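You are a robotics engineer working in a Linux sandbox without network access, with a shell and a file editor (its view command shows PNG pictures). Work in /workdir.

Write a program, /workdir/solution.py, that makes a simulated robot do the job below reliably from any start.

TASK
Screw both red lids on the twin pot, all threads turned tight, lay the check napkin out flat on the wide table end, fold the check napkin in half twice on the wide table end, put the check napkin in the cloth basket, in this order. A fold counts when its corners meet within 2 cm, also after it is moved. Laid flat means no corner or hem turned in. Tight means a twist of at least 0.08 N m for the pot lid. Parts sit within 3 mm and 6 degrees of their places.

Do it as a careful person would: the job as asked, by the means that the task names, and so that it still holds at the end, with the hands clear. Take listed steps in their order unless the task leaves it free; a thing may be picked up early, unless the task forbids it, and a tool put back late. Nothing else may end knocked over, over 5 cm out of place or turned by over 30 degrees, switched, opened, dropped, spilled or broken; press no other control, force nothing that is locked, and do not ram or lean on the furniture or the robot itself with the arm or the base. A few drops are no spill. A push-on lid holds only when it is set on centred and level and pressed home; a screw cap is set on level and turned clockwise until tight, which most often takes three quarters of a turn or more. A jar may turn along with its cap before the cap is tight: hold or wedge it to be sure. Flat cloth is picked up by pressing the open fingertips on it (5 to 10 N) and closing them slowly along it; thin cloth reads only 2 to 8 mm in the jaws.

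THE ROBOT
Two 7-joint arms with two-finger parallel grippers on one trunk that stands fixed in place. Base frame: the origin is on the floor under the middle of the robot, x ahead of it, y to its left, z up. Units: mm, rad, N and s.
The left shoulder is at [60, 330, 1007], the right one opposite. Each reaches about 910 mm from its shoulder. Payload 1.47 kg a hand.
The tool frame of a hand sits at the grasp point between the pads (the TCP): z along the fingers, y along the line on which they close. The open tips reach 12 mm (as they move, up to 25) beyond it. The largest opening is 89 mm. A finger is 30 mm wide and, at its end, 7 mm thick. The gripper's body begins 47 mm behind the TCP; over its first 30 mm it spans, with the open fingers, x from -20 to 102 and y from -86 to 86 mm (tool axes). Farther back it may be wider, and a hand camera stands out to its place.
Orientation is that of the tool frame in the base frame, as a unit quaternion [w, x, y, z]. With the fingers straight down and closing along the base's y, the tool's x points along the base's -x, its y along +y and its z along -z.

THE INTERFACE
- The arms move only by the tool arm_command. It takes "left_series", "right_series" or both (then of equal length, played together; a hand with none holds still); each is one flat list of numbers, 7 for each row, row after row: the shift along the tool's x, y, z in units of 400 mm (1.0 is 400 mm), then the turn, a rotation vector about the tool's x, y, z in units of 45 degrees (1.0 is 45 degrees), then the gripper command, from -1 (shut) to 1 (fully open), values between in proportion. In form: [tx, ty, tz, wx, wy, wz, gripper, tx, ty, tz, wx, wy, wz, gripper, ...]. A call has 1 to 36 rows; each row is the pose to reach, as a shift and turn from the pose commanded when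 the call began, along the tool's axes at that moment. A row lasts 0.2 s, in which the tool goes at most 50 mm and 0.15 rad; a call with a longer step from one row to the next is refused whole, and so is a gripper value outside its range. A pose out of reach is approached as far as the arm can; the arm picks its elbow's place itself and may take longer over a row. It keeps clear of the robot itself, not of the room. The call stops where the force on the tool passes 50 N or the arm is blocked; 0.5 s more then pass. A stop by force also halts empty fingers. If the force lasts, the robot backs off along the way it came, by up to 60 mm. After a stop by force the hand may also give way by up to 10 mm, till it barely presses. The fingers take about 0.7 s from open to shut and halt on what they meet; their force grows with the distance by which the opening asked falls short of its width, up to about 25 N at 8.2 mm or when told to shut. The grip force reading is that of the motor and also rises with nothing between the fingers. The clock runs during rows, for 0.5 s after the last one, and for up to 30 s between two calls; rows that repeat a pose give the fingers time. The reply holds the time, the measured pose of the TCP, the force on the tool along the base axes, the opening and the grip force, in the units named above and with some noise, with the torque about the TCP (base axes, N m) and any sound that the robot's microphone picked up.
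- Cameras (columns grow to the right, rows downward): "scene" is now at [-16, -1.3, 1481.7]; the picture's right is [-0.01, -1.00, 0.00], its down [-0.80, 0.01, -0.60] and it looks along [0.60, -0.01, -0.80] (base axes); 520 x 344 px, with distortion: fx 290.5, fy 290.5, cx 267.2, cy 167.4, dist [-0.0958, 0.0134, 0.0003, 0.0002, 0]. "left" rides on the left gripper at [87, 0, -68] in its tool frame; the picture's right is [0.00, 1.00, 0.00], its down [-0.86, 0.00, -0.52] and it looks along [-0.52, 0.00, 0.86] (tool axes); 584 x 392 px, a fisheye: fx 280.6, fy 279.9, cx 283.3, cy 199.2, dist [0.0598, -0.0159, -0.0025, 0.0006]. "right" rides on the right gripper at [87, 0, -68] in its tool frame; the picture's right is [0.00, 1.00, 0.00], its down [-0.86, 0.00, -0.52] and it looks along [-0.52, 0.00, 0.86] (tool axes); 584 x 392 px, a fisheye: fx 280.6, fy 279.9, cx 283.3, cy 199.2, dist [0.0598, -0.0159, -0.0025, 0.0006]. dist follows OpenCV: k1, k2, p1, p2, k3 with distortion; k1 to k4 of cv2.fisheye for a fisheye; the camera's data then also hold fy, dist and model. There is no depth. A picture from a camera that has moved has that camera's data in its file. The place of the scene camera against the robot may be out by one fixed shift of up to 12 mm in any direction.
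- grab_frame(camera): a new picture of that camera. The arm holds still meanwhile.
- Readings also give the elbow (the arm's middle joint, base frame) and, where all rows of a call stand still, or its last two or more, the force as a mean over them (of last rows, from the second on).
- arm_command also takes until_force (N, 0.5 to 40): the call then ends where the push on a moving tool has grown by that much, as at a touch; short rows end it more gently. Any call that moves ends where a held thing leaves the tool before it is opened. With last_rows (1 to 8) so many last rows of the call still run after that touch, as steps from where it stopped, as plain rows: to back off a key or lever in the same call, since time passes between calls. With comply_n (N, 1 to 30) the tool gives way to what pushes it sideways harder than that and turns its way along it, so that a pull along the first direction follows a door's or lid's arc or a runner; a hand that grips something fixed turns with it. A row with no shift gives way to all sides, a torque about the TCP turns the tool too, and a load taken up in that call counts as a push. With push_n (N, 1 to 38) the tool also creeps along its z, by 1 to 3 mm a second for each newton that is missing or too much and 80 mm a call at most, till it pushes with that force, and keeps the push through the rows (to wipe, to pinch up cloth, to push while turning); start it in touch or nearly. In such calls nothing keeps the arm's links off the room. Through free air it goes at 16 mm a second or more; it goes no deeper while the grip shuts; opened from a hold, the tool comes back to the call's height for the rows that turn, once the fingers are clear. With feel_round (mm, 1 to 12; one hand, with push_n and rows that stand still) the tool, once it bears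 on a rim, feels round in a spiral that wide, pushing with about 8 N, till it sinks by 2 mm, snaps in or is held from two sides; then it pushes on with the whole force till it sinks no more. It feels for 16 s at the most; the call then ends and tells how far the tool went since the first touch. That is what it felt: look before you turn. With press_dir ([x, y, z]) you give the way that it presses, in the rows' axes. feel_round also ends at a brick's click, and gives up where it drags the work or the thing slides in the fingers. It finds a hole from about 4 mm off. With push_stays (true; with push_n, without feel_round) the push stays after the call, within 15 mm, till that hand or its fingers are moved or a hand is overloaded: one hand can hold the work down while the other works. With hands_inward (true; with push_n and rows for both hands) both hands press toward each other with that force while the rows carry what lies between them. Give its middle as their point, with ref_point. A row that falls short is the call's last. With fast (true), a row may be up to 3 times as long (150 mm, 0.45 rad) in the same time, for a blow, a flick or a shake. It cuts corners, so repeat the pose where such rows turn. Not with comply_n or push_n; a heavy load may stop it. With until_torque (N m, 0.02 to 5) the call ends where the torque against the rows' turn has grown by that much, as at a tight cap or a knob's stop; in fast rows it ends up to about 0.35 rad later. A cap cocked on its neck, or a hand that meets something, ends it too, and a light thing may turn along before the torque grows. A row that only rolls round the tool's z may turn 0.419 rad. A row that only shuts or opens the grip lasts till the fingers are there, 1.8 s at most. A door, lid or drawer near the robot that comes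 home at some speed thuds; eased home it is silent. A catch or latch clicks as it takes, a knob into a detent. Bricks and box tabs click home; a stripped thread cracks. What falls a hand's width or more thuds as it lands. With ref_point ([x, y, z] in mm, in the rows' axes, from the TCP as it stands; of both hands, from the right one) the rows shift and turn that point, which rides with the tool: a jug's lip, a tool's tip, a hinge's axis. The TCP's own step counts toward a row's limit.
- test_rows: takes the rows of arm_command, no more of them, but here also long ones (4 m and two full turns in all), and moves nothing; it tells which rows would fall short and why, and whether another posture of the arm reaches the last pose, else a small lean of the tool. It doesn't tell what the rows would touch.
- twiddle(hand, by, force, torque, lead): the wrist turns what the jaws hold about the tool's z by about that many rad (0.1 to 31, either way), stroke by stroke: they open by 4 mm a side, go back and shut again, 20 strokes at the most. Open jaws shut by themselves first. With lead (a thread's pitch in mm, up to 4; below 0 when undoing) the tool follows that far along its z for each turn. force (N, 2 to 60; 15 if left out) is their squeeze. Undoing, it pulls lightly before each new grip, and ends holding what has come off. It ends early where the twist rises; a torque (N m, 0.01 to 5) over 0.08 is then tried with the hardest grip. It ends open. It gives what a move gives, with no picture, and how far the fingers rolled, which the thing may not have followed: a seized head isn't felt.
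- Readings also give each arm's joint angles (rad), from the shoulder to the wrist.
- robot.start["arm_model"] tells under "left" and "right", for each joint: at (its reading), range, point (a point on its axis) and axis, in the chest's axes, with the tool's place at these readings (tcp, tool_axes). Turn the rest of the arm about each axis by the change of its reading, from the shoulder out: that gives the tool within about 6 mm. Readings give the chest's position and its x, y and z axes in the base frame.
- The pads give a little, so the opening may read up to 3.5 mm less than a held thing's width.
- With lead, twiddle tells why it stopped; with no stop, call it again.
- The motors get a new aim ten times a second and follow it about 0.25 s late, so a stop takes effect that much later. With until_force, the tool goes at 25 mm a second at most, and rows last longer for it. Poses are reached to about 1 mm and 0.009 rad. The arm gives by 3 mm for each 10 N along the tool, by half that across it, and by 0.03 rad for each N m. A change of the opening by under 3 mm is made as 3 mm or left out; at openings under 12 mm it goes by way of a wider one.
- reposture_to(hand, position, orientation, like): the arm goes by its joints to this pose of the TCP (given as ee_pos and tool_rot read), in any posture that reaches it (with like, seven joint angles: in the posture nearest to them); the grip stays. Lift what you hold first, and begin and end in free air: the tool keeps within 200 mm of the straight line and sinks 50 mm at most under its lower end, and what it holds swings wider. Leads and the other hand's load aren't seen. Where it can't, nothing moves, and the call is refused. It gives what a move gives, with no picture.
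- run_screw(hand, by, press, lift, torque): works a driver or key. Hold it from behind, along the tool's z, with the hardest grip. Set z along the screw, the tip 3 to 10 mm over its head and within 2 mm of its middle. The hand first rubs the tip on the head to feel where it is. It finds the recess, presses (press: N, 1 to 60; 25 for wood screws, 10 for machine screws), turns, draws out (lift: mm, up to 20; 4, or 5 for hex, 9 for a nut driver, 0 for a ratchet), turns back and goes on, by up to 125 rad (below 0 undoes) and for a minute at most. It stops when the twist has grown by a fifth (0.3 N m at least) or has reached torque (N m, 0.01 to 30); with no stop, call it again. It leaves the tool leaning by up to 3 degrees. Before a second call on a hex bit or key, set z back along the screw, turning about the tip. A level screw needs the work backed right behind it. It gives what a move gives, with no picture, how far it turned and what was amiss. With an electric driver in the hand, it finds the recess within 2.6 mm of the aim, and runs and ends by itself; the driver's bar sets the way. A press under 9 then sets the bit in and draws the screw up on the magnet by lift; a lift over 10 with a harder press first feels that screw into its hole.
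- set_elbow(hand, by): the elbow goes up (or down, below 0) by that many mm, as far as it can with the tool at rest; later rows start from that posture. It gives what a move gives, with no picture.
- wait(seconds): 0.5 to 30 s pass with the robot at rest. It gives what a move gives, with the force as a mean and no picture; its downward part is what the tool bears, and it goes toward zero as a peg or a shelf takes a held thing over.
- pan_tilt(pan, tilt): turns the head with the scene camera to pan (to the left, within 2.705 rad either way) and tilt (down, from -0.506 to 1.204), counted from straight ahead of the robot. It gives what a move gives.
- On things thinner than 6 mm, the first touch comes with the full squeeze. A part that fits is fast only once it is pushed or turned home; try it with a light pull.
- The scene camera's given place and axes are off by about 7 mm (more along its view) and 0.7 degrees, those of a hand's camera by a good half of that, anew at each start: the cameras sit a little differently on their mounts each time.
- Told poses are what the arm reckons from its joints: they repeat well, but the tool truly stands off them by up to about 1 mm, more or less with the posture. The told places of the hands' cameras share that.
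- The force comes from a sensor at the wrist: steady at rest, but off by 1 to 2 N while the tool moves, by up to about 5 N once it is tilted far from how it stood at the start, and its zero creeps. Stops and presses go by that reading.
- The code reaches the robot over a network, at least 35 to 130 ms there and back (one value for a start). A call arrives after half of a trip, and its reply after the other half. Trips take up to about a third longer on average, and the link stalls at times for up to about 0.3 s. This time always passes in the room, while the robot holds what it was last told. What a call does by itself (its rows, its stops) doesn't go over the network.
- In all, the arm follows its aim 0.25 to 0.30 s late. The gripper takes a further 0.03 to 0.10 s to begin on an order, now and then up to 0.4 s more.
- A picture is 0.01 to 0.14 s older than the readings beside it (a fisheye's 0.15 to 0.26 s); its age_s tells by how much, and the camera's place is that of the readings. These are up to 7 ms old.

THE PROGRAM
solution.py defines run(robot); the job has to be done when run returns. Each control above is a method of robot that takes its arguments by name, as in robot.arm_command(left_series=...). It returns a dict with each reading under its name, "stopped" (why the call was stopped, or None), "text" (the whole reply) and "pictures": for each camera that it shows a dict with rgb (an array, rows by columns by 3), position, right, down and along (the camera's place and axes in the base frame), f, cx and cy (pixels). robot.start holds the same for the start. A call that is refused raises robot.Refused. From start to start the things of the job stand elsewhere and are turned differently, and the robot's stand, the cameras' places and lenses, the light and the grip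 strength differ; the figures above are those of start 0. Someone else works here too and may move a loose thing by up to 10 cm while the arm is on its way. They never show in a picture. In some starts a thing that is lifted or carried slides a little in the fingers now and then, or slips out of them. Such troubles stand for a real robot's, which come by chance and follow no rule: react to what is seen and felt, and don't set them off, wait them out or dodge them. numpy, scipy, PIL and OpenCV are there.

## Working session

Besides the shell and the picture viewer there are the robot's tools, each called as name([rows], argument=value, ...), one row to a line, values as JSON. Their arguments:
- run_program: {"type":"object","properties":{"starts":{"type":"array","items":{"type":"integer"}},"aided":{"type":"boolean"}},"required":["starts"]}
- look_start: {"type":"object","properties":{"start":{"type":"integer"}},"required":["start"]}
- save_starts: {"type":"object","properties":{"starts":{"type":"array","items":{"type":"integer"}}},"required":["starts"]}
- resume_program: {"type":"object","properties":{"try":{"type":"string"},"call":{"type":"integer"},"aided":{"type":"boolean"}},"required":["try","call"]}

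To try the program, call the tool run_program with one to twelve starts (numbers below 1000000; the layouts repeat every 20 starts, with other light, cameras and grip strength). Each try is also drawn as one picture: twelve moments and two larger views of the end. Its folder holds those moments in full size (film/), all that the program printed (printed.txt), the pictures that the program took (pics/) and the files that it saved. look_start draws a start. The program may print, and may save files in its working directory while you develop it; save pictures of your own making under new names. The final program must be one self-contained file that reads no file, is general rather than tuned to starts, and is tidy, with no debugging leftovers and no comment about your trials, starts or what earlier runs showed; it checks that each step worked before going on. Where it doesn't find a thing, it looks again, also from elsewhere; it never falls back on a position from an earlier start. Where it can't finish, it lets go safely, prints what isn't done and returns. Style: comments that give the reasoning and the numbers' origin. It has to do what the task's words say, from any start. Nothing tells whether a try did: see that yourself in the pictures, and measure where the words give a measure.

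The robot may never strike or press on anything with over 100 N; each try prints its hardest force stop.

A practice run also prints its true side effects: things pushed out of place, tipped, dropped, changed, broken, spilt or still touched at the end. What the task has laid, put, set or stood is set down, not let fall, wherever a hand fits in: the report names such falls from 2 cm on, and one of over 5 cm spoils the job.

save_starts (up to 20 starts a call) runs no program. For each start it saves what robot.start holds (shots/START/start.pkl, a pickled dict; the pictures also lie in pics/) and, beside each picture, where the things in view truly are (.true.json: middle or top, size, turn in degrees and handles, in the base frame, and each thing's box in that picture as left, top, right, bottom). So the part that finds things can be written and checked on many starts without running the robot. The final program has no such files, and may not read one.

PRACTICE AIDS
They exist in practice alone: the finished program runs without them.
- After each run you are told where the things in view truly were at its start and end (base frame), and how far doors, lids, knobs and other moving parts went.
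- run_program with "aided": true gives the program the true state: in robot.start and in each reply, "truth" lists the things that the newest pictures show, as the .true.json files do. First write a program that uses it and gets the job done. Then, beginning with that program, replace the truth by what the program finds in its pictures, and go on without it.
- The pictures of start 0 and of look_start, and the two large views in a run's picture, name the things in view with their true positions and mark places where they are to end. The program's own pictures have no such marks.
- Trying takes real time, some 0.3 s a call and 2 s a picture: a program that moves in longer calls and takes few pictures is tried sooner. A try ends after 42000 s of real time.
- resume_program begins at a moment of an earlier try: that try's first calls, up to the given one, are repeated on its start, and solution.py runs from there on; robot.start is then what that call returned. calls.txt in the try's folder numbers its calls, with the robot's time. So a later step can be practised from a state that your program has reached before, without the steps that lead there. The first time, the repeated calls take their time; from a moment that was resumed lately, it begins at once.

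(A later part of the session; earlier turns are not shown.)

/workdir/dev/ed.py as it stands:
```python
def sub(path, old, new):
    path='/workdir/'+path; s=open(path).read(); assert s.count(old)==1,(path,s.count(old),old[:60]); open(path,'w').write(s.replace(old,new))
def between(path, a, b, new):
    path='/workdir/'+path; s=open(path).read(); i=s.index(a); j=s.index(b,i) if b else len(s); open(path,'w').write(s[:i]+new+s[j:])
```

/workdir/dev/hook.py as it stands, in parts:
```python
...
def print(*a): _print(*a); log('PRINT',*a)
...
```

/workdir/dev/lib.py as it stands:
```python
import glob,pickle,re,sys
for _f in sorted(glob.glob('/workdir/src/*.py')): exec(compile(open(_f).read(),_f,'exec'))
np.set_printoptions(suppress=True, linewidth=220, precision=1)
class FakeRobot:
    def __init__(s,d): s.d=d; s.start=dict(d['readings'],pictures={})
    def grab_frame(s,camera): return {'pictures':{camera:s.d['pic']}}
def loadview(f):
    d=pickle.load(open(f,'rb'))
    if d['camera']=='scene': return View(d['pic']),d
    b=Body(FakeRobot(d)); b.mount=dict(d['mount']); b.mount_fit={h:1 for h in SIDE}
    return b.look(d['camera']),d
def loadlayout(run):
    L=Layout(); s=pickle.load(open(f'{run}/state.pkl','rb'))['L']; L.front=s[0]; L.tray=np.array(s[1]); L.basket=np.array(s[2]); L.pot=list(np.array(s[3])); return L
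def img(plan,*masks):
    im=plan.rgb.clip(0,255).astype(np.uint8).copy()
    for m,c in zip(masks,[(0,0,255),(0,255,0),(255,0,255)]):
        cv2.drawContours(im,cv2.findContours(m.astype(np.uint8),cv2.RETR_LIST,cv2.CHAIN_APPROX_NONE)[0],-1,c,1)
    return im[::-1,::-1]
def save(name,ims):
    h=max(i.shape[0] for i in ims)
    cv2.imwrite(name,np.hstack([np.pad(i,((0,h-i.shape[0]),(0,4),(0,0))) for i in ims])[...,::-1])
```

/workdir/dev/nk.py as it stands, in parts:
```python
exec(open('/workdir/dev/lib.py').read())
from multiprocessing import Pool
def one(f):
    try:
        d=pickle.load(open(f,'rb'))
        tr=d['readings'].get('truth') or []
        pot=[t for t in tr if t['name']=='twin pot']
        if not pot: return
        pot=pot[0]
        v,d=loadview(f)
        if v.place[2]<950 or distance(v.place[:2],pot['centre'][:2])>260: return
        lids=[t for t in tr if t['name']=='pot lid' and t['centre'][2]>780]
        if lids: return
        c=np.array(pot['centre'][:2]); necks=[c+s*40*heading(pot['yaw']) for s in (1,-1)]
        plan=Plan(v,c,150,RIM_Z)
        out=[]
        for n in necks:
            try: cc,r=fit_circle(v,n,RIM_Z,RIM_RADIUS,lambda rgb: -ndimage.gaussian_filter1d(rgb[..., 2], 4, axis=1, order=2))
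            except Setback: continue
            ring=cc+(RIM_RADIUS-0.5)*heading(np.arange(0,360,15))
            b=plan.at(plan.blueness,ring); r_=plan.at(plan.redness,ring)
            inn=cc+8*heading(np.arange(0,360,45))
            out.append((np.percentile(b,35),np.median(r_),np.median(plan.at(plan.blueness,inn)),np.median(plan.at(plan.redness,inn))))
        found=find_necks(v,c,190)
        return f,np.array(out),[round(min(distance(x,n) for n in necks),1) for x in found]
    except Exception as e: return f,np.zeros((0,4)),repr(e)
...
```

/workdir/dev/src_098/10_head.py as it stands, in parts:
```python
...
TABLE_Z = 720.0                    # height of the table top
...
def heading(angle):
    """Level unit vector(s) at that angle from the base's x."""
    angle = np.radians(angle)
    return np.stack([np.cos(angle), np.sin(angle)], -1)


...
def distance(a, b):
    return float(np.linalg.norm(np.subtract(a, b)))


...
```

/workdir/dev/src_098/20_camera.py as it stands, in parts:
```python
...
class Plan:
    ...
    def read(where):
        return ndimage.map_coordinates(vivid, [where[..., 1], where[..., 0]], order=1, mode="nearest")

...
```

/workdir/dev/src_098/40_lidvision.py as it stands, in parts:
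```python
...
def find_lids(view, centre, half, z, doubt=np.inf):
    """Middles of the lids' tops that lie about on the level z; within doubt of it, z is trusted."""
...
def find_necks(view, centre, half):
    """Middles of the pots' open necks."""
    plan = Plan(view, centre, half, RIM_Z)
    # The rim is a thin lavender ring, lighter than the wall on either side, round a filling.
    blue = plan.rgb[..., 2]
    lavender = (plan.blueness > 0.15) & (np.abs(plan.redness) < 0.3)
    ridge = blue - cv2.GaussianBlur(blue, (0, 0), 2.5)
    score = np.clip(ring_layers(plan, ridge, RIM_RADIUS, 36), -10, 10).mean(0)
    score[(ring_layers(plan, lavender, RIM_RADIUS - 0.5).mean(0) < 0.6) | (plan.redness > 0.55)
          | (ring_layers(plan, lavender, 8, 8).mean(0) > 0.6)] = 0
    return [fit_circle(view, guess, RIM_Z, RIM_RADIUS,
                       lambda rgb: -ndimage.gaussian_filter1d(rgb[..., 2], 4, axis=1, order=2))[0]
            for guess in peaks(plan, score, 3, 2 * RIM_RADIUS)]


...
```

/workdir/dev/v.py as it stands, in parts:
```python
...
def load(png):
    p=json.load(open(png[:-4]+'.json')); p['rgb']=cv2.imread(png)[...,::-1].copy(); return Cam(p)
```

```bash
cd /workdir; for r in 109_start196 109_start207 108_start193; do echo == $r; n=$(grep -n '>> fold_crosswise' runs/$r/log.txt | tail -1 | cut -d: -f1); tail -n +$n runs/$r/log.txt | grep -v '^$' | cut -c1-260 | tail -42 | sed 's/ y[-0-9]* / /g'; done
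```

```text
== 109_start196
#275 pic right
MIDDLE [378.0, 147.0] 0.7
#276 t=656.3 L[486,146,49] l[14,-1] e0.7 op32.4 F[0.2,-0.1,-0.3] tz0.0 j=[-0.5,0.3,0.9,2.4,-0.9,0.4,1.1] R[381,148,51] l[24,-1] e0.6 op30.9 F[0.2,-0.3,-0.8] tz0.0 j=[1.0,0.5,0.1,2.0,-0.8,0.6,-1.4]     | [[504,352,721],[488,-61,721],[489,-63,722],[503
#277 t=658.5 L[486.2,146.0,9.0] l[14,0] e0.4 op32.4 F[0.5,-0.3,-0.3] tz0.0 j=[-0.4,0.4,0.7,2.4,-1.1,0.4,1.3] R[380.9,147.4,11.7] l[24,-1] e0.6 op30.9 F[0.1,-0.4,-0.6] tz0.0 j=[1.0,0.6,0.1,2.0,-0.8,0.6,-1.4]  {'until_force': 8}   | [[504,352,721],[488
#278 t=667.8 L[492.3,144.6,3.9] l[14,0] e8.1 op4.5 F[-0.3,2.4,16.2] tz-0.02 j=[-0.3,0.5,0.7,2.4,-1.1,0.4,1.3] R[390.9,153.0,7.5] l[24,0] e11.6 op4.5 F[-1.7,-0.2,17.2] tz0.02 j=[1.0,0.6,0.1,1.9,-0.8,0.5,-1.4]  {'push_n': 16}   | [[516,336,721],[488,-4
#279 t=669.0 L[488.7,145.4,11.7] l[14,-1] e8.8 op2.7 F[0.5,-0.3,-0.5] tz-0.01 j=[-0.4,0.4,0.7,2.4,-1.1,0.4,1.2] R[389.2,147.2,10.7] l[24,-1] e13.9 op3.6 F[0.1,-0.8,-0.8] tz0.02 j=[1.0,0.6,0.1,1.9,-0.8,0.6,-1.4]     | [[514,335,721],[488,-46,721],[489
#280 t=673.8 L[487,-54,219] l[14,0] e0.8 op2.7 F[-2.1,-0.1,-0.6] tz-0.01 j=[-0.2,0.4,1.1,1.8,-0.6,1.1,1.2] R[381,-53,218] l[24,-1] e1.7 op3.6 F[2.6,-0.3,-0.7] tz-0.01 j=[0.8,-0.3,0.1,2.5,-0.4,0.7,-2.0]     | [[505,-43,741],[491,-64,745],[505,-62,746]
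#281 t=679.1 L[494.6,195.4,12.4] l[14,-1] e0.6 op3.3 F[-0.9,-0.4,0.3] tz-0.01 j=[-0.6,0.4,0.8,2.4,-1.1,0.3,1.1] R[389.4,197.9,13.2] l[24,-1] e1.4 op3.6 F[1.4,-0.8,-0.8] tz0.03 j=[1.0,0.7,0.1,1.7,-0.8,0.7,-1.4]     | [[510,7,725],[501,7,724],[500,2,72
#282 t=680.1 L[495.5,195.6,12.7] l[14,-1] e0.9 op15.3 F[0.5,-0.4,-0.3] tz0.0 j=[-0.5,0.4,0.8,2.4,-1.1,0.3,1.1] R[389.4,197.7,13.0] l[24,-1] e0.3 op14.7 F[0.4,-0.5,-0.6] tz0.01 j=[1.0,0.7,0.1,1.7,-0.8,0.7,-1.4]     | [[510,6,725],[501,7,724],[500,1,72
#283 t=681.4 L[489,196,38] l[14,-1] e0.6 op15.3 F[0.8,-0.2,-0.6] tz-0.01 j=[-0.7,0.3,0.9,2.5,-0.9,0.3,1.0] R[378,198,37] l[24,-1] e0.8 op14.7 F[-0.1,-0.6,-0.7] tz0.01 j=[1.0,0.6,0.1,1.8,-0.8,0.7,-1.4]     | [[510,6,725],[501,7,724],[500,1,726],[498,2
#284 t=682.4 L[495,181,35] l[14,-1] e1.0 op0.0 F[0.3,-0.1,-0.5] tz-0.01 j=[-0.6,0.3,0.8,2.4,-1.0,0.4,1.1] R[390,183,36] l[24,-1] e0.8 op0.0 F[0.1,-0.3,-0.9] tz-0.01 j=[1.0,0.6,0.1,1.8,-0.8,0.7,-1.4]     | [[510,6,725],[501,7,724],[500,1,726],[498,24,
#285 t=684.5 L[495.6,209.9,9.0] l[14,-1] e0.5 op0.0 F[0.5,-0.2,-0.1] tz-0.01 j=[-0.6,0.4,0.7,2.4,-1.1,0.3,1.1] R[389.7,212.1,8.7] l[24,-1] e0.6 op0.0 F[0.0,-0.7,-0.7] tz0.02 j=[1.0,0.8,0.1,1.7,-0.8,0.7,-1.4]     | [[510,7,726],[501,8,724],[504,8,727]
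#286 t=686.4 L[496,209,86] l[14,-1] e0.5 op0.0 F[0.4,-0.4,-0.4] tz-0.01 j=[-1.1,0.2,1.3,2.5,-0.6,0.4,0.7] R[390,211,87] l[24,-1] e0.7 op0.0 F[0.3,-0.7,-0.3] tz0.02 j=[1.0,0.6,0.2,1.7,-0.7,0.8,-1.5]     | [[510,7,726],[500,8,724],[505,9,727],[498,24,7
#287 t=688.6 L[497,339,137] l[14,0] e2.0 op0.0 F[0.4,-0.4,-0.4] tz-0.01 j=[-1.9,0.5,1.9,2.5,-0.7,0.6,0.5] R[390,82,137] l[24,-1] e0.9 op0.0 F[0.0,-0.3,-0.6] tz-0.01 j=[0.8,0.2,0.2,2.2,-0.7,0.7,-1.6]     | [[510,7,726],[500,8,724],[505,9,727],[498,24,
#288 t=695.1 L[391,204,266] l[16,0] e0.2 op88.8 F[0.4,-0.2,-0.4] tz-0.01 j=[-2.0,0.8,2.6,2.5,-0.6,1.1,0.9] R[349,-440,241] l[0,0] e1.8 op88.5 F[0.5,-0.1,-0.2] tz-0.02 j=[-0.0,-0.6,-0.3,2.5,-0.2,1.2,-0.2]     | [[510,7,726],[500,8,724],[505,9,727],[49
#289 pic left
#290 t=699.3 reposture left [-2.033, 0.771, 2.611, 2.534, -0.59, 1.138, 0.876] [0.433, -0.651, 0.005, 2.567, -0.138, 0.977, 0.497] 
#291 t=705.3 L[383,196,287] l[0,0] e0.3 op88.8 F[0.5,-0.2,-0.2] tz-0.02 j=[1.2,-0.6,-0.6,2.3,-0.3,1.4,-2.3] R[351,-440,241] l[0,0] e1.1 op88.5 F[0.2,0.0,-0.4] tz-0.01 j=[-0.0,-0.6,-0.3,2.5,-0.2,1.2,-0.2]     | [[510,7,726],[500,8,724],[505,9,727],[498
#292 pic left
MEAS [[363, 213], [370, 0], [510, 9], [505, 216]] [213.5, 139.9, 207.2, 142.5] strip 14.7 packet 7.9
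TRUE [[510, 7, 726], [500, 8, 724], [505, 9, 727], [498, 24, 720]] [10.2, 5.5, 21.7, 5.9, 16.6, 18.0] top 736.0 0.27
>> put_in_basket
#293 t=711.6 L[419,520,253] l[15,0] e0.5 op88.8 F[0.6,-0.6,-0.4] tz0.0 j=[0.2,-0.5,-0.6,2.4,-0.2,0.9,-0.3] R[349,-440,240] l[0,0] e0.7 op88.5 F[0.4,-0.3,-0.2] tz-0.02 j=[-0.0,-0.6,-0.3,2.5,-0.2,1.2,-0.2]     | [[510,7,726],[500,8,724],[505,9,727],[49
#294 pic left
>> take_crest
#295 t=715.2 L[434,204,50] l[0,0] e0.9 op24.0 F[0.6,-0.4,-0.3] tz-0.02 j=[0.5,0.1,-0.1,2.5,0.0,0.5,0.3]     | [[510,7,726],[500,8,724],[505,9,727],[498,24,720]] top736 o0.27
#296 t=717.5 L[434.4,203.5,9.7] l[0,0] e0.2 op24.0 F[0.6,-0.2,-0.2] tz-0.01 j=[0.5,0.2,-0.1,2.5,0.1,0.4,0.3]  {'until_force': 8}   | [[510,7,726],[500,8,724],[505,9,727],[498,24,720]] top736 o0.27
#297 t=720.5 L[435.3,197.4,5.6] l[0,0] e4.2 op3.9 F[0.0,0.6,5.3] tz-0.01 j=[0.5,0.2,-0.1,2.5,0.1,0.4,0.3]  {'push_n': 2}   | [[510,5,726],[500,6,724],[505,7,728],[499,23,720]] top737 o0.25
#298 t=721.8 L[434,209,18] l[0,0] e2.0 op2.7 F[0.7,-0.6,-0.5] tz-0.01 j=[0.4,0.2,-0.1,2.5,0.1,0.4,0.3]     | [[510,14,726],[500,15,724],[504,16,728],[498,32,720]] top744 o0.26
#299 t=728.2 L[439.7,590.7,11.9] l[0,0] e1.6 op2.7 F[0.5,-0.3,0.5] tz-0.02 j=[-0.2,0.4,-0.4,2.3,0.3,0.5,-0.8]     | [[506,393,732],[496,394,729],[497,392,731],[505,393,725]] top743 o0.25
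#300 t=729.7 L[439.4,590.7,11.4] l[0,0] e0.6 op20.1 F[0.3,-0.3,-0.2] tz-0.01 j=[-0.2,0.4,-0.4,2.3,0.3,0.5,-0.8]     | [[506,393,732],[496,394,729],[497,392,731],[505,393,725]] top737 o0.26
#301 t=731.4 L[439,591,81] l[0,0] e1.0 op20.1 F[0.5,-0.3,-0.5] tz-0.01 j=[-0.2,0.2,-0.5,2.3,0.1,0.7,-0.7]     | [[506,393,732],[496,394,729],[497,392,731],[505,393,725]] top737 o0.26
#302 t=733.6 L[409,497,267] l[16,0] e0.7 op88.8 F[0.7,-0.3,-0.5] tz0.0 j=[-0.1,-0.6,-0.4,2.5,-0.1,0.9,-0.4] R[350,-440,239] l[0,0] e0.8 op88.5 F[0.2,-0.3,-0.4] tz-0.01 j=[-0.0,-0.6,-0.3,2.5,-0.2,1.2,-0.2]     | [[506,393,732],[496,394,729],[497,392,7
#303 pic left
#304 t=739.2 L[411,470,288] l[0,0] e0.9 op88.8 F[0.7,-0.2,-0.4] tz-0.01 j=[0.5,-0.5,-0.7,2.2,-0.3,1.3,-2.6] R[349,-440,240] l[0,0] e0.8 op88.5 F[0.2,0.1,-0.2] tz-0.02 j=[-0.0,-0.6,-0.3,2.5,-0.2,1.2,-0.2]     | [[506,393,732],[496,394,729],[497,392,731
#305 pic left
#306 t=740.4 reposture left [0.48, -0.476, -0.703, 2.187, -0.312, 1.337, -2.564] [0.213, -0.4, -0.497, 2.194, -0.197, 1.307, -2.67] 
MEAS [[368, 607], [360, 392], [505, 391], [511, 601]] [215.4, 145.5, 210.2, 142.2] strip 17.9 packet 9.9
TRUE [[506, 393, 732], [496, 394, 729], [497, 392, 731], [505, 393, 725]] [10.5, 9.1, 7.1, 3.0, 9.9, 10.0] top 737.0 0.26
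PRINT done
#307 t=745.2 L[350,441,240] l[0,0] e0.7 op88.8 F[0.7,-0.4,-0.4] tz-0.02 j=[-0.3,-0.6,-0.1,2.5,-0.0,1.2,-0.3]     | [[506,393,732],[496,394,729],[497,392,731],[505,393,725]] top737 o0.26
PRINT real 2943
== 109_start207
MIDDLE [635.0, 35.0] -4.8
#260 pic right
MIDDLE [529.0, 32.0] -0.8
#261 t=612.4 L[637,29,48] l[14,0] e0.9 op31.9 F[-0.7,0.2,-0.9] tz0.02 j=[0.2,0.7,0.4,1.7,-0.6,0.7,0.9] R[532,31,50] l[24,0] e1.3 op31.6 F[0.3,0.6,-0.2] tz-0.06 j=[0.6,0.5,0.1,2.0,-0.8,0.4,-1.7]     | [[646,240,727],[644,-174,722],[644,-175,721],[640,
#262 t=614.6 L[636.9,30.7,8.6] l[14,0] e0.7 op31.9 F[-0.4,0.3,-1.1] tz0.01 j=[0.2,0.8,0.3,1.7,-0.6,0.6,0.9] R[531.1,32.1,11.3] l[24,0] e0.6 op31.6 F[0.6,0.6,-0.2] tz-0.07 j=[0.6,0.6,0.1,2.0,-0.9,0.4,-1.6]  {'until_force': 8}   | [[646,240,727],[644,-
#263 t=622.9 L[645.2,26.2,4.7] l[15,0] e10.2 op4.3 F[-1.4,0.7,15.8] tz0.0 j=[0.2,0.8,0.3,1.6,-0.6,0.6,0.9] R[542.6,34.2,7.3] l[25,0] e12.2 op4.0 F[0.3,-0.8,17.5] tz-0.08 j=[0.6,0.6,0.1,1.9,-0.9,0.4,-1.6]  {'push_n': 16}   | [[665,220,727],[644,-164,7
#264 t=624.1 L[641.4,29.9,5.9] l[14,0] e15.6 op2.9 F[0.0,-0.1,-0.6] tz0.02 j=[0.2,0.8,0.3,1.6,-0.6,0.6,0.9] R[539.0,31.4,9.0] l[24,0] e14.8 op3.6 F[0.5,0.7,0.1] tz-0.06 j=[0.6,0.6,0.1,2.0,-0.9,0.4,-1.7]     | [[661,219,727],[646,-162,722],[646,-163,7
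#265 t=627.7 L[637,-54,220] l[14,0] e0.8 op2.9 F[-0.7,0.2,-0.9] tz0.01 j=[0.4,0.7,0.4,1.2,-0.4,1.1,0.8] R[532,-54,219] l[24,0] e0.9 op3.6 F[0.5,0.9,-0.2] tz-0.08 j=[0.3,0.0,0.3,2.2,-0.4,0.6,-2.3]     | [[654,-32,745],[648,-72,744],[651,-62,741],[646,
#266 t=632.9 L[639.2,193.9,13.2] l[14,0] e1.7 op2.9 F[-0.4,0.2,2.5] tz0.01 j=[-0.1,0.6,0.4,1.9,-0.6,0.4,0.7] R[532.4,196.7,13.4] l[24,0] e1.4 op3.6 F[0.7,0.5,0.7] tz-0.06 j=[0.8,0.9,0.2,1.4,-0.8,0.7,-1.7]     | [[653,15,721],[646,1,728],[646,0,726],[
#267 t=633.9 L[638.1,194.2,11.0] l[14,0] e2.4 op14.8 F[-0.3,0.4,-0.8] tz0.0 j=[-0.1,0.6,0.4,2.0,-0.6,0.4,0.7] R[531.9,196.9,12.4] l[24,0] e1.1 op14.4 F[0.4,0.7,-0.2] tz-0.07 j=[0.8,0.9,0.2,1.4,-0.8,0.7,-1.7]     | [[653,15,721],[646,1,728],[646,0,726
#268 t=635.1 L[632,194,37] l[14,0] e1.0 op14.8 F[-0.5,0.2,-1.1] tz0.01 j=[-0.2,0.6,0.4,2.0,-0.6,0.5,0.7] R[521,197,36] l[24,0] e0.7 op14.4 F[0.4,0.5,-0.1] tz-0.06 j=[0.8,0.9,0.2,1.4,-0.8,0.7,-1.7]     | [[653,15,721],[646,1,728],[646,0,726],[633,13,7
#269 t=636.2 L[638,180,35] l[14,0] e1.1 op0.0 F[-0.1,0.3,-0.7] tz0.01 j=[-0.1,0.6,0.4,1.9,-0.6,0.5,0.7] R[533,183,36] l[24,0] e1.2 op0.0 F[0.4,0.7,-0.3] tz-0.07 j=[0.7,0.8,0.2,1.5,-0.8,0.7,-1.7]     | [[653,15,721],[646,1,728],[646,0,726],[633,13,728
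#270 t=638.2 L[637.8,209.2,9.7] l[14,0] e1.3 op0.0 F[-0.2,0.5,-1.2] tz0.01 j=[-0.2,0.6,0.4,2.0,-0.7,0.4,0.7] R[531.9,211.2,9.1] l[24,0] e0.3 op0.0 F[0.5,0.9,0.4] tz-0.08 j=[0.8,1.0,0.2,1.3,-0.8,0.8,-1.7]     | [[653,15,721],[647,8,724],[646,5,724],[6
#271 t=639.8 L[638,207,87] l[14,0] e1.4 op0.0 F[-0.4,0.4,-1.2] tz0.0 j=[-0.4,0.5,0.7,2.0,-0.7,0.6,0.7] R[532,211,86] l[24,0] e0.3 op0.0 F[0.5,0.8,0.2] tz-0.07 j=[0.8,0.8,0.3,1.3,-0.7,0.9,-1.8]     | [[653,15,721],[646,8,725],[646,5,724],[631,16,726]]
#272 t=641.4 L[639,338,136] l[14,0] e0.9 op0.0 F[-0.5,0.4,-0.8] tz0.01 j=[-0.8,0.4,0.8,2.0,-0.5,0.7,0.3] R[532,80,136] l[24,0] e0.7 op0.0 F[0.6,0.8,-0.2] tz-0.08 j=[0.5,0.4,0.3,1.8,-0.7,0.7,-1.8]     | [[653,15,721],[646,8,725],[646,5,724],[631,16,72
#273 t=648.0 L[536,102,266] l[16,0] e0.4 op88.8 F[-0.1,0.3,-0.9] tz0.01 j=[-0.7,-0.1,1.1,2.0,-0.1,0.9,0.5] R[352,-441,241] l[0,0] e2.3 op88.3 F[0.1,0.4,-0.1] tz0.0 j=[-0.2,-0.6,-0.1,2.5,-0.1,1.2,-0.3]     | [[653,15,721],[646,8,725],[646,5,724],[631,
#274 pic left
#275 t=650.2 reposture left [-0.653, -0.061, 1.131, 2.021, -0.093, 0.906, 0.531] [0.262, -0.024, 0.236, 2.019, -0.157, 0.913, 0.576] 
#276 t=656.3 L[529,94,288] l[0,0] e0.9 op88.8 F[0.0,0.0,0.2] tz0.02 j=[0.2,0.2,0.3,1.7,-0.1,1.3,-2.5] R[350,-440,240] l[0,0] e0.6 op88.3 F[0.1,0.4,0.0] tz0.0 j=[-0.2,-0.6,-0.1,2.5,-0.1,1.2,-0.3]     | [[653,15,721],[646,8,725],[646,5,724],[631,16,726]
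#277 pic left
MEAS [[512, 216], [510, 3], [651, 2], [651, 216]] [212.7, 140.5, 213.6, 138.9] strip 6.5 packet 5.9
TRUE [[653, 15, 721], [646, 8, 725], [646, 5, 724], [631, 16, 726]] [10.7, 12.6, 22.6, 3.2, 17.0, 18.7] top 736.0 0.26
>> put_in_basket
#278 t=662.5 L[597,387,253] l[15,0] e1.3 op88.8 F[-0.2,0.2,-0.8] tz0.01 j=[-0.1,0.0,-0.0,2.0,0.0,0.8,-0.1] R[349,-440,240] l[0,0] e0.8 op88.3 F[-0.1,0.3,-0.2] tz0.0 j=[-0.2,-0.6,-0.1,2.5,-0.1,1.2,-0.3]     | [[653,15,721],[646,8,725],[646,5,724],[631
#279 pic left
>> take_crest
#280 t=664.8 L[581,205,49] l[0,0] e0.4 op24.0 F[-0.1,0.4,0.1] tz0.02 j=[0.1,0.5,0.1,2.0,-0.1,0.7,0.3]     | [[653,15,721],[646,8,725],[646,5,724],[631,16,726]] top736 o0.26
#281 t=667.1 L[581.3,204.9,9.0] l[0,0] e0.9 op24.0 F[-0.1,0.1,0.2] tz0.03 j=[0.1,0.5,0.1,2.0,-0.1,0.6,0.3]  {'until_force': 8}   | [[653,15,721],[646,8,725],[646,5,724],[631,16,726]] top736 o0.25
#282 t=670.1 L[581.5,199.3,4.1] l[0,0] e4.9 op2.9 F[-0.3,0.9,3.0] tz0.02 j=[0.1,0.6,0.1,2.0,-0.1,0.6,0.3]  {'push_n': 2}   | [[653,16,721],[647,11,725],[646,7,724],[632,17,726]] top744 o0.25
#283 t=671.3 L[581,211,17] l[0,0] e1.0 op2.9 F[0.2,-0.5,-0.2] tz0.01 j=[0.1,0.5,0.1,2.0,-0.1,0.6,0.3]     | [[655,28,721],[648,24,725],[648,20,724],[633,30,726]] top752 o0.24
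#284 t=676.9 L[636.3,502.4,13.4] l[0,0] e1.6 op2.9 F[-0.6,-0.2,0.1] tz0.02 j=[-0.3,0.7,0.0,1.7,-0.0,0.8,-0.3]     | [[712,316,725],[708,315,736],[709,313,735],[700,318,733]] top750 o0.25
#285 t=677.9 L[636.3,502.4,13.4] l[0,0] e0.0 op19.9 F[-0.6,-0.2,-0.1] tz0.02 j=[-0.3,0.7,0.0,1.7,-0.0,0.8,-0.3]     | [[712,316,725],[708,315,736],[709,313,735],[700,318,733]] top743 o0.26
#286 t=679.5 L[637,502,83] l[0,0] e0.4 op19.9 F[-0.3,-0.2,0.0] tz0.01 j=[-0.3,0.6,0.0,1.6,-0.0,0.9,-0.3]     | [[712,316,725],[708,315,736],[709,313,735],[700,318,733]] top743 o0.26
#287 t=681.7 L[608,410,266] l[16,0] e1.4 op88.8 F[0.0,0.4,-1.1] tz0.0 j=[-0.2,0.0,0.1,2.0,0.0,0.9,-0.2] R[350,-441,241] l[0,0] e1.0 op88.3 F[0.0,0.7,-0.3] tz0.0 j=[-0.2,-0.6,-0.1,2.5,-0.1,1.2,-0.3]     | [[712,316,725],[708,315,736],[709,313,735],[70
#288 pic left
#289 t=687.6 L[604,393,288] l[0,0] e1.0 op88.8 F[-0.4,0.2,0.3] tz0.02 j=[-0.3,0.2,0.2,1.6,-0.1,1.3,-2.8] R[350,-440,240] l[0,0] e0.3 op88.3 F[0.1,0.2,-0.1] tz0.0 j=[-0.2,-0.6,-0.1,2.5,-0.1,1.2,-0.3]     | [[712,316,725],[708,315,736],[709,313,735],[70
#290 pic left
MEAS [[565, 517], [572, 304], [712, 308], [706, 522]] [213.2, 140.3, 213.4, 141.1] strip 7.7 packet 5.4
TRUE [[712, 316, 725], [708, 315, 736], [709, 313, 735], [700, 318, 733]] [11.7, 10.9, 14.6, 2.4, 9.1, 10.5] top 743.0 0.26
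PRINT done
#291 t=692.8 L[350,440,241] l[0,0] e0.9 op88.8 F[-0.1,0.1,0.1] tz0.02 j=[-0.6,-0.6,0.2,2.5,0.1,1.2,-0.5]     | [[712,316,725],[708,315,736],[709,313,735],[700,318,733]] top743 o0.26
PRINT real 2879
== 108_start193
MIDDLE [482.0, 3.0] 2.6
#102 pic right
MIDDLE [374.0, 5.0] 0.2
#103 t=256.1 L[483,5,48] l[14,0] e0.3 op32.0 F[0.2,0.0,0.2] tz0.0 j=[0.8,0.4,-0.1,2.2,-0.3,0.4,0.9] R[374,6,50] l[24,0] e0.4 op31.7 F[0.2,0.3,-0.1] tz-0.02 j=[0.7,0.2,0.2,2.4,-1.0,0.4,-1.3]     | [[489,210,721],[489,-204,721],[489,-203,727],[481,204,
#104 t=258.3 L[483.5,5.6,9.2] l[14,0] e0.5 op32.0 F[0.6,-0.4,0.1] tz0.01 j=[0.8,0.5,-0.2,2.2,-0.3,0.3,0.9] R[373.8,5.2,12.1] l[24,0] e0.4 op31.7 F[0.3,0.5,-0.1] tz-0.03 j=[0.8,0.3,0.1,2.4,-1.2,0.4,-1.2]  {'until_force': 8}   | [[489,210,721],[489,-20
#105 t=267.5 L[489.8,1.2,4.2] l[14,0] e9.4 op5.1 F[-0.9,0.3,16.8] tz-0.01 j=[0.8,0.5,-0.2,2.2,-0.3,0.3,1.0] R[382.7,8.7,7.0] l[24,0] e10.7 op3.2 F[-0.2,0.2,16.5] tz-0.03 j=[0.8,0.3,0.1,2.4,-1.2,0.4,-1.2]  {'push_n': 16}   | [[504,192,721],[480,-194,7
#106 t=269.2 L[487.4,5.0,8.9] l[14,0] e11.9 op5.1 F[0.5,-0.4,0.1] tz0.01 j=[0.8,0.5,-0.2,2.2,-0.3,0.3,0.9] R[380.9,4.6,13.5] l[24,0] e10.4 op2.4 F[0.4,0.7,-0.5] tz-0.04 j=[0.7,0.3,0.1,2.4,-1.2,0.4,-1.2]     | [[498,192,721],[485,-191,721],[485,-191,7
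#107 t=272.9 L[481,-84,219] l[14,0] e2.0 op5.1 F[0.5,-0.4,-0.3] tz0.02 j=[0.9,0.3,-0.0,1.8,-0.2,0.9,0.9] R[374,-82,219] l[24,0] e1.1 op2.4 F[0.1,0.6,-0.3] tz-0.03 j=[0.7,-0.4,0.1,2.6,-0.4,0.7,-2.1]     | [[487,-70,741],[488,-89,738],[494,-97,743],[47
#108 t=278.1 L[484.7,166.9,12.6] l[14,0] e1.5 op5.1 F[-0.6,-0.5,0.1] tz0.01 j=[0.6,0.3,-0.2,2.5,-0.3,0.1,0.6] R[376.8,165.7,11.6] l[24,0] e0.8 op2.4 F[0.8,0.9,0.0] tz-0.06 j=[0.9,0.6,0.2,1.9,-0.9,0.6,-1.3]     | [[490,-24,721],[493,-29,721],[493,-30,
#109 t=279.1 L[485.6,167.2,12.5] l[14,0] e0.9 op15.2 F[0.6,-0.4,0.1] tz0.02 j=[0.6,0.3,-0.2,2.5,-0.3,0.1,0.6] R[376.3,165.0,11.7] l[24,0] e0.9 op15.7 F[0.0,0.8,-0.1] tz-0.05 j=[0.9,0.6,0.2,1.9,-0.9,0.6,-1.3]     | [[490,-24,721],[493,-30,721],[493,-3
#110 t=280.3 L[479,167,38] l[14,0] e0.8 op15.2 F[0.3,-0.3,0.1] tz0.01 j=[0.6,0.2,-0.2,2.5,-0.3,0.2,0.6] R[365,165,36] l[24,0] e0.2 op15.7 F[0.6,0.8,-0.6] tz-0.05 j=[0.9,0.6,0.3,1.9,-0.9,0.7,-1.3]     | [[490,-24,721],[493,-30,721],[493,-30,729],[482,
#111 t=281.3 L[486,153,36] l[14,0] e0.6 op0.0 F[0.4,-0.3,0.1] tz0.02 j=[0.6,0.2,-0.2,2.5,-0.3,0.2,0.7] R[376,151,37] l[24,0] e0.5 op0.0 F[0.1,0.8,-0.2] tz-0.04 j=[0.8,0.5,0.3,2.0,-0.9,0.7,-1.3]     | [[490,-24,721],[493,-30,721],[493,-30,729],[482,-6
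#112 t=283.3 L[485.0,181.8,9.2] l[14,0] e0.9 op0.0 F[0.5,-0.3,0.3] tz0.01 j=[0.5,0.3,-0.2,2.5,-0.3,0.1,0.6] R[376.9,179.6,9.4] l[24,0] e0.8 op0.0 F[0.3,0.9,-0.1] tz-0.06 j=[0.9,0.7,0.2,1.8,-0.9,0.7,-1.3]     | [[490,-24,721],[492,-26,721],[493,-25,72
#113 t=285.4 L[486,180,87] l[14,0] e0.9 op0.0 F[0.6,0.0,0.0] tz0.0 j=[-0.3,0.0,0.6,2.5,-0.3,0.4,0.6] R[376,179,85] l[24,0] e1.3 op0.0 F[0.5,0.7,-0.4] tz-0.05 j=[0.8,0.5,0.3,1.9,-0.8,0.8,-1.4]     | [[490,-24,721],[492,-26,721],[493,-25,729],[482,-6,7
#114 t=287.0 L[486,311,136] l[14,0] e0.6 op0.0 F[0.5,-0.1,0.1] tz0.01 j=[-0.4,-0.2,0.5,2.6,0.2,0.5,-0.1] R[376,48,136] l[24,0] e1.6 op0.0 F[0.2,0.7,-0.5] tz-0.05 j=[0.6,0.1,0.3,2.3,-0.7,0.6,-1.6]     | [[490,-24,721],[492,-26,721],[493,-25,729],[482,
#115 t=293.6 L[385,65,266] l[16,0] e1.3 op88.8 F[0.6,-0.2,-0.1] tz0.01 j=[-0.1,-0.6,0.8,2.3,0.3,1.0,0.5] R[348,-439,241] l[0,0] e2.2 op88.8 F[0.2,0.7,0.2] tz0.0 j=[-0.2,-0.6,-0.2,2.5,-0.1,1.2,-0.3]     | [[490,-24,721],[492,-26,721],[493,-25,729],[48
#116 pic left
#117 t=295.7 reposture left [-0.148, -0.552, 0.806, 2.339, 0.271, 0.986, 0.494] [0.691, -0.367, 0.086, 2.346, -0.197, 0.967, 0.867] 
#118 t=301.7 L[377,59,287] l[0,0] e0.7 op88.8 F[0.6,0.0,0.1] tz0.01 j=[1.1,-0.2,-0.3,2.1,-0.1,1.3,-2.2] R[350,-441,240] l[0,0] e0.8 op88.8 F[0.2,0.7,0.1] tz0.0 j=[-0.2,-0.6,-0.2,2.5,-0.1,1.2,-0.3]     | [[490,-24,721],[492,-26,721],[493,-25,729],[482,
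#119 pic left
MEAS [[357, 183], [356, -27], [496, -28], [495, 186]] [209.6, 140.1, 213.5, 138.3] strip 3.8 packet 5.5
TRUE [[490, -24, 721], [492, -26, 721], [493, -25, 729], [482, -6, 720]] [2.8, 8.6, 19.7, 8.1, 22.4, 23.7] top 731.0 0.25
>> put_in_basket
#120 t=308.1 L[426,378,254] l[15,0] e1.5 op88.8 F[0.5,-0.3,-0.1] tz0.01 j=[0.2,-0.6,-0.3,2.6,-0.2,0.9,0.0] R[350,-440,240] l[0,0] e0.4 op88.8 F[0.4,0.4,0.3] tz0.0 j=[-0.2,-0.6,-0.2,2.5,-0.1,1.2,-0.3]     | [[490,-24,721],[492,-26,721],[493,-25,729],[
#121 pic left
>> take_crest
#122 t=310.5 L[427,171,49] l[0,0] e2.0 op24.0 F[0.5,0.2,0.0] tz0.02 j=[0.4,0.1,0.0,2.5,0.0,0.5,0.4]     | [[490,-24,721],[492,-26,721],[493,-25,729],[482,-6,720]] top731 o0.25
#123 t=312.7 L[426.6,173.8,10.3] l[0,0] e1.0 op24.0 F[0.3,-0.2,0.1] tz0.0 j=[0.4,0.2,0.0,2.5,-0.0,0.4,0.4]  {'until_force': 8}   | [[490,-24,721],[492,-26,721],[493,-25,729],[482,-6,720]] top731 o0.25
#124 t=315.7 L[426.6,168.6,3.4] l[0,0] e6.9 op3.5 F[0.7,0.5,3.0] tz0.0 j=[0.4,0.2,0.0,2.5,-0.0,0.4,0.4]  {'push_n': 2}   | [[490,-24,721],[492,-26,721],[492,-26,729],[482,-6,720]] top738 o0.24
#125 t=316.9 L[426,179,16] l[0,0] e1.7 op3.5 F[0.5,-0.2,-0.2] tz0.0 j=[0.4,0.2,0.0,2.5,-0.0,0.4,0.4]     | [[490,-13,721],[493,-15,721],[493,-14,729],[483,5,720]] top748 o0.25
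#126 t=322.3 L[469.0,454.8,12.2] l[0,0] e1.1 op3.5 F[0.2,-0.4,0.1] tz0.01 j=[-0.1,0.3,-0.2,2.4,0.1,0.5,-0.4]     | [[533,262,726],[536,260,726],[535,259,735],[536,262,725]] top744 o0.24
#127 t=323.3 L[469.0,454.8,12.2] l[0,0] e0.0 op19.5 F[0.2,-0.2,0.2] tz0.01 j=[-0.1,0.3,-0.2,2.4,0.1,0.5,-0.4]     | [[533,262,726],[536,259,726],[535,259,735],[536,262,725]] top738 o0.25
#128 t=324.9 L[469,455,82] l[0,0] e0.5 op19.5 F[0.3,0.3,0.0] tz0.0 j=[-0.1,0.1,-0.2,2.4,0.0,0.7,-0.3]     | [[533,262,726],[536,259,726],[535,259,735],[536,262,725]] top735 o0.25
#129 t=327.2 L[441,361,266] l[16,0] e1.2 op88.8 F[0.6,-0.1,0.1] tz0.01 j=[-0.0,-0.6,-0.1,2.5,-0.0,0.9,-0.1] R[350,-440,240] l[0,0] e0.2 op88.8 F[0.1,0.6,0.1] tz0.0 j=[-0.2,-0.6,-0.2,2.5,-0.1,1.2,-0.3]     | [[533,262,726],[536,259,726],[535,259,735],
#130 pic left
#131 t=333.1 L[435,346,288] l[0,0] e0.7 op88.8 F[0.7,0.0,0.1] tz0.01 j=[0.6,-0.4,-0.6,2.2,-0.2,1.3,-2.6] R[350,-440,240] l[0,0] e0.2 op88.8 F[0.2,0.4,0.2] tz0.0 j=[-0.2,-0.6,-0.2,2.5,-0.1,1.2,-0.3]     | [[533,262,726],[536,259,726],[535,259,735],[536
#132 pic left
MEAS [[397, 469], [398, 256], [539, 254], [539, 470]] [213.2, 141.4, 215.6, 142.2] strip 8.3 packet 10.1
TRUE [[533, 262, 726], [536, 259, 726], [535, 259, 735], [536, 262, 725]] [4.2, 9.7, 3.2, 9.1, 3.2, 10.5] top 735.0 0.25
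PRINT done
#133 t=338.3 L[350,440,240] l[0,0] e0.6 op88.8 F[0.4,-0.1,0.4] tz0.0 j=[-0.1,-0.6,-0.2,2.5,-0.1,1.2,-0.2]     | [[533,262,726],[536,259,726],[535,259,735],[536,262,725]] top735 o0.25
PRINT real 1871
```

```bash
cd /workdir; python3 - <<'E'
exec(open('/workdir/dev/ed.py').read())
sub('/workdir/src/40_lidvision.py','''    lavender = (plan.blueness > 0.15) & (np.abs(plan.redness) < 0.3)
''','''    # Warm light takes from the blueness 0.7 of what it adds to the redness. Allowing for that,
    # the rim has 0.2 and the paler filling under 0.
    lavender = (plan.blueness + 0.7 * plan.redness > 0.15) & (np.abs(plan.redness - 0.05) < 0.3)
''')
E
cat > dev/nk2.py <<'E'
exec(open('/workdir/dev/lib.py').read())
from multiprocessing import Pool
def cast(v,r,b):
    v=copy(v); v.rgb=np.clip(v.rgb*np.exp([r,0,b]),0,255).astype(np.uint8); return v
def one(f):
    try:
        d=pickle.load(open(f,'rb'))
        tr=d['readings'].get('truth') or []
        pot=[t for t in tr if t['name']=='twin pot']
        if not pot: return
        pot=pot[0]
        v,d=loadview(f)
        if v.place[2]<950 or distance(v.place[:2],pot['centre'][:2])>260: return
        c=np.array(pot['centre'][:2]); necks=[c+s*41*heading(pot['yaw']) for s in (1,-1)]
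        out=[]
        for r,b in ((0,0),(0.11,-0.09),(-0.11,0.09)):
            w=cast(v,r,b)
            found=find_necks(w,c,150)
            out.append([round(min(distance(x,n) for n in necks),1) for x in found]+['L%d'%len(find_lids(w,c,200,TABLE_Z+18))])
        return f,out
    except Exception as e: return f,repr(e)
fs=sorted(glob.glob('runs/09*/v005_right.pkl')+glob.glob('runs/109*/v005_right.pkl')+glob.glob('runs/109_start203/v01*_right.pkl'))
with Pool(2) as p:
    for r in p.map(one,fs):
        if r: print(r[0][5:],r[1])
E
time python3 dev/nk2.py
```

```text
090_start80/v005_right.pkl [[1.6, 2.0, 'L2'], [1.6, 2.0, 'L2'], [1.6, 2.0, 'L2']]
090_start81/v005_right.pkl [[0.3, 1.3, 'L2'], [0.3, 'L2'], [0.3, 1.3, 'L2']]
090_start82/v005_right.pkl [[0.9, 1.6, 'L2'], [1.6, 0.9, 'L2'], [0.9, 1.6, 'L2']]
090_start83/v005_right.pkl [[0.1, 1.0, 'L2'], ['L2'], [0.1, 1.0, 'L2']]
090_start86/v005_right.pkl Setback('a round outline is hidden')
090_start87/v005_right.pkl Setback('a round outline is hidden')
090_start89/v005_right.pkl [[2.9, 3.5, 'L2'], [2.9, 3.5, 'L2'], [2.9, 3.5, 'L2']]
090_start91/v005_right.pkl [[2.7, 3.4, 'L2'], [26.3, 'L2'], [2.7, 3.4, 'L2']]
090_start92/v005_right.pkl [[2.1, 2.6, 'L2'], [2.1, 2.6, 'L2'], [2.1, 2.6, 'L2']]
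090_start93/v005_right.pkl [[0.6, 1.1, 'L2'], [0.6, 'L2'], [0.6, 1.1, 'L2']]
090_start96/v005_right.pkl [[0.6, 1.6, 'L2'], [0.6, 22.0, 'L2'], [0.6, 1.6, 'L2']]
090_start99/v005_right.pkl [[1.1, 1.6, 'L2'], [1.1, 20.9, 'L2'], [1.1, 1.6, 'L2']]
096_start162/v005_right.pkl [[1.9, 2.9, 'L2'], [1.9, 2.8, 'L2'], [1.9, 2.9, 'L2']]
096_start163/v005_right.pkl [[0.8, 0.9, 'L2'], [21.3, 'L2'], [0.8, 0.9, 'L2']]
096_start164/v005_right.pkl [[1.0, 1.6, 'L2'], ['L3'], [1.0, 1.6, 'L2']]
096_start165/v005_right.pkl [[1.2, 1.9, 'L2'], [1.2, 23.0, 'L2'], [1.2, 1.9, 'L2']]
096_start166/v005_right.pkl [[2.0, 2.0, 'L2'], [2.0, 2.0, 'L2'], [2.0, 2.0, 'L2']]
096_start167/v005_right.pkl [[1.6, 2.2, 'L2'], ['L3'], [1.6, 2.2, 'L2']]
096_start168/v005_right.pkl [[1.4, 2.4, 'L2'], [1.4, 2.4, 'L2'], [1.4, 2.4, 'L2']]
096_start169/v005_right.pkl [[1.4, 1.8, 'L2'], [1.4, 1.8, 'L2'], [1.4, 1.8, 'L2']]
096_start170/v005_right.pkl [[1.7, 1.2, 'L2'], [1.2, 1.7, 'L2'], [1.7, 1.2, 'L2']]
096_start171/v005_right.pkl [[0.9, 1.7, 'L4'], ['L4'], [0.9, 1.7, 'L2']]
109_start196/v005_right.pkl [[2.6, 3.4, 'L2'], [2.6, 3.4, 'L2'], [2.6, 3.4, 'L2']]
109_start197/v005_right.pkl [[1.9, 2.5, 'L2'], [1.9, 2.5, 'L3'], [1.9, 2.5, 'L2']]
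109_start198/v005_right.pkl [[2.4, 3.2, 'L2'], ['L2'], [2.4, 3.2, 'L2']]
109_start199/v005_right.pkl [[1.8, 2.4, 'L3'], ['L4'], [1.8, 2.4, 'L2']]
109_start201/v005_right.pkl [[0.9, 1.3, 'L2'], [19.3, 'L2'], [0.9, 1.3, 'L2']]
109_start202/v005_right.pkl [[1.5, 2.4, 'L2'], [1.5, 2.4, 'L2'], [1.5, 2.4, 'L2']]
109_start203/v005_right.pkl [[2.9, 24.3, 'L2'], ['L2'], [2.9, 2.5, 'L2']]
109_start203/v013_right.pkl [['L2'], ['L3'], [3.7, 3.2, 'L2']]
109_start203/v017_right.pkl [[2.4, 23.9, 'L2'], ['L2'], [2.4, 2.1, 'L2']]
109_start207/v005_right.pkl [[2.5, 2.5, 'L2'], [26.9, 25.4, 'L2'], [2.4, 2.5, 'L2']]
109_start209/v005_right.pkl [[1.5, 1.6, 'L2'], [1.5, 1.6, 'L2'], [1.5, 1.6, 'L2']]Traceback (most recent call last):
  File "<stdin>", line 2, in <module>
  File "<string>", line 2, in sub
FileNotFoundError: [Errno 2] No such file or directory: '/workdir//workdir/src/40_lidvision.py'

real	0m13.672s
user	0m20.427s
sys	0m1.683s
```

```bash
cd /workdir; python3 - <<'E'
exec(open('/workdir/dev/ed.py').read())
sub('src/40_lidvision.py','''    lavender = (plan.blueness > 0.15) & (np.abs(plan.redness) < 0.3)
''','''    # Warm light takes from the blueness 0.7 of what it adds to the redness. Allowing for that,
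    # the rim has 0.2 and the paler filling under 0.
    lavender = (plan.blueness + 0.7 * plan.redness > 0.15) & (np.abs(plan.redness - 0.05) < 0.3)
''')
E
cat dev/ed.py; python3 dev/nk2.py; grep -n 'PRINT\|>>' runs/109_start199/log.txt | head -30;  grep -n 'PRINT\|>>' runs/096_start171/log.txt | head -12
```

```text
def sub(path, old, new):
    path='/workdir/'+path; s=open(path).read(); assert s.count(old)==1,(path,s.count(old),old[:60]); open(path,'w').write(s.replace(old,new))
def between(path, a, b, new):
    path='/workdir/'+path; s=open(path).read(); i=s.index(a); j=s.index(b,i) if b else len(s); open(path,'w').write(s[:i]+new+s[j:])
090_start80/v005_right.pkl [[1.6, 2.0, 'L2'], [1.6, 2.0, 'L2'], [1.6, 2.0, 'L2']]
090_start81/v005_right.pkl [[0.3, 1.3, 'L2'], [0.3, 1.3, 'L2'], [0.3, 1.3, 'L2']]
090_start82/v005_right.pkl [[0.9, 1.6, 'L2'], [0.9, 1.6, 'L2'], [0.9, 1.6, 'L2']]
090_start83/v005_right.pkl [[0.1, 1.0, 'L2'], [0.1, 1.0, 'L2'], [0.1, 1.0, 'L2']]
090_start86/v005_right.pkl Setback('a round outline is hidden')
090_start87/v005_right.pkl Setback('a round outline is hidden')
090_start89/v005_right.pkl [[2.9, 3.5, 'L2'], [2.9, 3.5, 'L2'], [2.9, 3.5, 'L2']]
090_start91/v005_right.pkl [[2.7, 3.4, 'L2'], [2.7, 3.3, 'L2'], [2.7, 3.4, 'L2']]
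090_start92/v005_right.pkl [[2.1, 2.6, 'L2'], [2.1, 2.6, 'L2'], [2.1, 2.6, 'L2']]
090_start93/v005_right.pkl [[0.6, 1.1, 'L2'], [0.6, 1.1, 'L2'], [0.6, 1.1, 'L2']]
090_start96/v005_right.pkl [[0.6, 1.6, 'L2'], [0.6, 1.6, 'L2'], [0.6, 1.6, 'L2']]
090_start99/v005_right.pkl [[1.1, 1.6, 'L2'], [1.1, 1.7, 'L2'], [1.1, 1.6, 'L2']]
096_start162/v005_right.pkl [[1.9, 2.9, 'L2'], [1.9, 2.8, 'L2'], [1.9, 2.9, 'L2']]
096_start163/v005_right.pkl [[0.8, 0.9, 'L2'], [0.8, 0.9, 'L2'], [0.8, 0.9, 'L2']]
096_start164/v005_right.pkl [[1.0, 1.6, 'L2'], [1.0, 1.6, 'L3'], [1.0, 1.6, 'L2']]
096_start165/v005_right.pkl [[1.2, 1.9, 'L2'], [1.2, 1.9, 'L2'], [1.2, 1.9, 'L2']]
096_start166/v005_right.pkl [[2.0, 2.0, 'L2'], [2.0, 2.0, 'L2'], [2.0, 2.0, 'L2']]
096_start167/v005_right.pkl [[1.6, 2.2, 'L2'], [1.6, 2.2, 'L3'], [1.6, 2.2, 'L2']]
096_start168/v005_right.pkl [[1.4, 2.4, 'L2'], [1.4, 2.4, 'L2'], [1.4, 2.4, 'L2']]
096_start169/v005_right.pkl [[1.4, 1.8, 'L2'], [1.4, 1.8, 'L2'], [1.4, 1.8, 'L2']]
096_start170/v005_right.pkl [[1.7, 1.2, 'L2'], [1.2, 1.7, 'L2'], [1.7, 1.2, 'L2']]
096_start171/v005_right.pkl [[0.9, 1.7, 'L4'], [0.9, 1.7, 'L4'], [0.9, 1.7, 'L2']]
109_start196/v005_right.pkl [[2.6, 3.4, 'L2'], [2.6, 3.4, 'L2'], [2.6, 3.4, 'L2']]
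109_start197/v005_right.pkl [[1.9, 2.5, 'L2'], [1.9, 2.5, 'L3'], [1.9, 2.5, 'L2']]
109_start198/v005_right.pkl [[2.4, 3.2, 'L2'], [2.4, 3.2, 'L2'], [2.4, 3.2, 'L2']]
109_start199/v005_right.pkl [[1.8, 2.4, 'L3'], [1.8, 2.4, 'L4'], [1.8, 2.4, 'L2']]
109_start201/v005_right.pkl [[0.9, 1.3, 'L2'], [0.9, 1.3, 'L2'], [0.9, 1.3, 'L2']]
109_start202/v005_right.pkl [[1.5, 2.4, 'L2'], [1.6, 2.4, 'L2'], [1.5, 2.4, 'L2']]
109_start203/v005_right.pkl [[2.9, 2.5, 'L2'], [2.9, 2.5, 'L2'], [2.9, 2.5, 'L2']]
109_start203/v013_right.pkl [[3.6, 3.2, 'L2'], [3.7, 3.2, 'L3'], [3.7, 3.2, 'L2']]
109_start203/v017_right.pkl [[2.3, 2.1, 'L2'], [2.3, 2.1, 'L2'], [2.4, 2.1, 'L2']]
109_start207/v005_right.pkl [[2.5, 2.5, 'L2'], [2.4, 2.5, 'L2'], [2.4, 2.5, 'L2']]
109_start209/v005_right.pkl [[1.5, 1.6, 'L2'], [1.5, 1.6, 'L2'], [1.5, 1.6, 'L2']]
43:PRINT lids: the lid is not in the fingers
100:>> make_room
105:>> take_long_hem
113:>> catch_lowest
133:>> swap_to_flap
151:>> lay_back
160:>> draw_out
169:>> smooth
176:>> iron
188:>> iron
200:>> fold_lengthwise
219:>> fold_crosswise
233:PRINT napkin: the far hand holds the upper layer only
234:>> put_down
243:>> take_long_hem
253:>> catch_lowest
268:>> catch_lowest
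283:>> catch_lowest
304:>> catch_lowest
319:PRINT napkin: found no long hem
320:>> put_down
331:>> take_long_hem
339:>> catch_lowest
366:>> catch_lowest
386:>> swap_to_flap
404:>> lay_back
413:>> draw_out
422:>> take_near_hem
432:>> lay_back
441:>> draw_out
76:>> make_room
92:>> take_long_hem
100:>> catch_lowest
114:>> swap_to_flap
132:>> lay_back
141:>> draw_out
150:>> smooth
156:>> iron
167:>> iron
178:>> iron
189:>> fold_lengthwise
208:>> fold_crosswise
```

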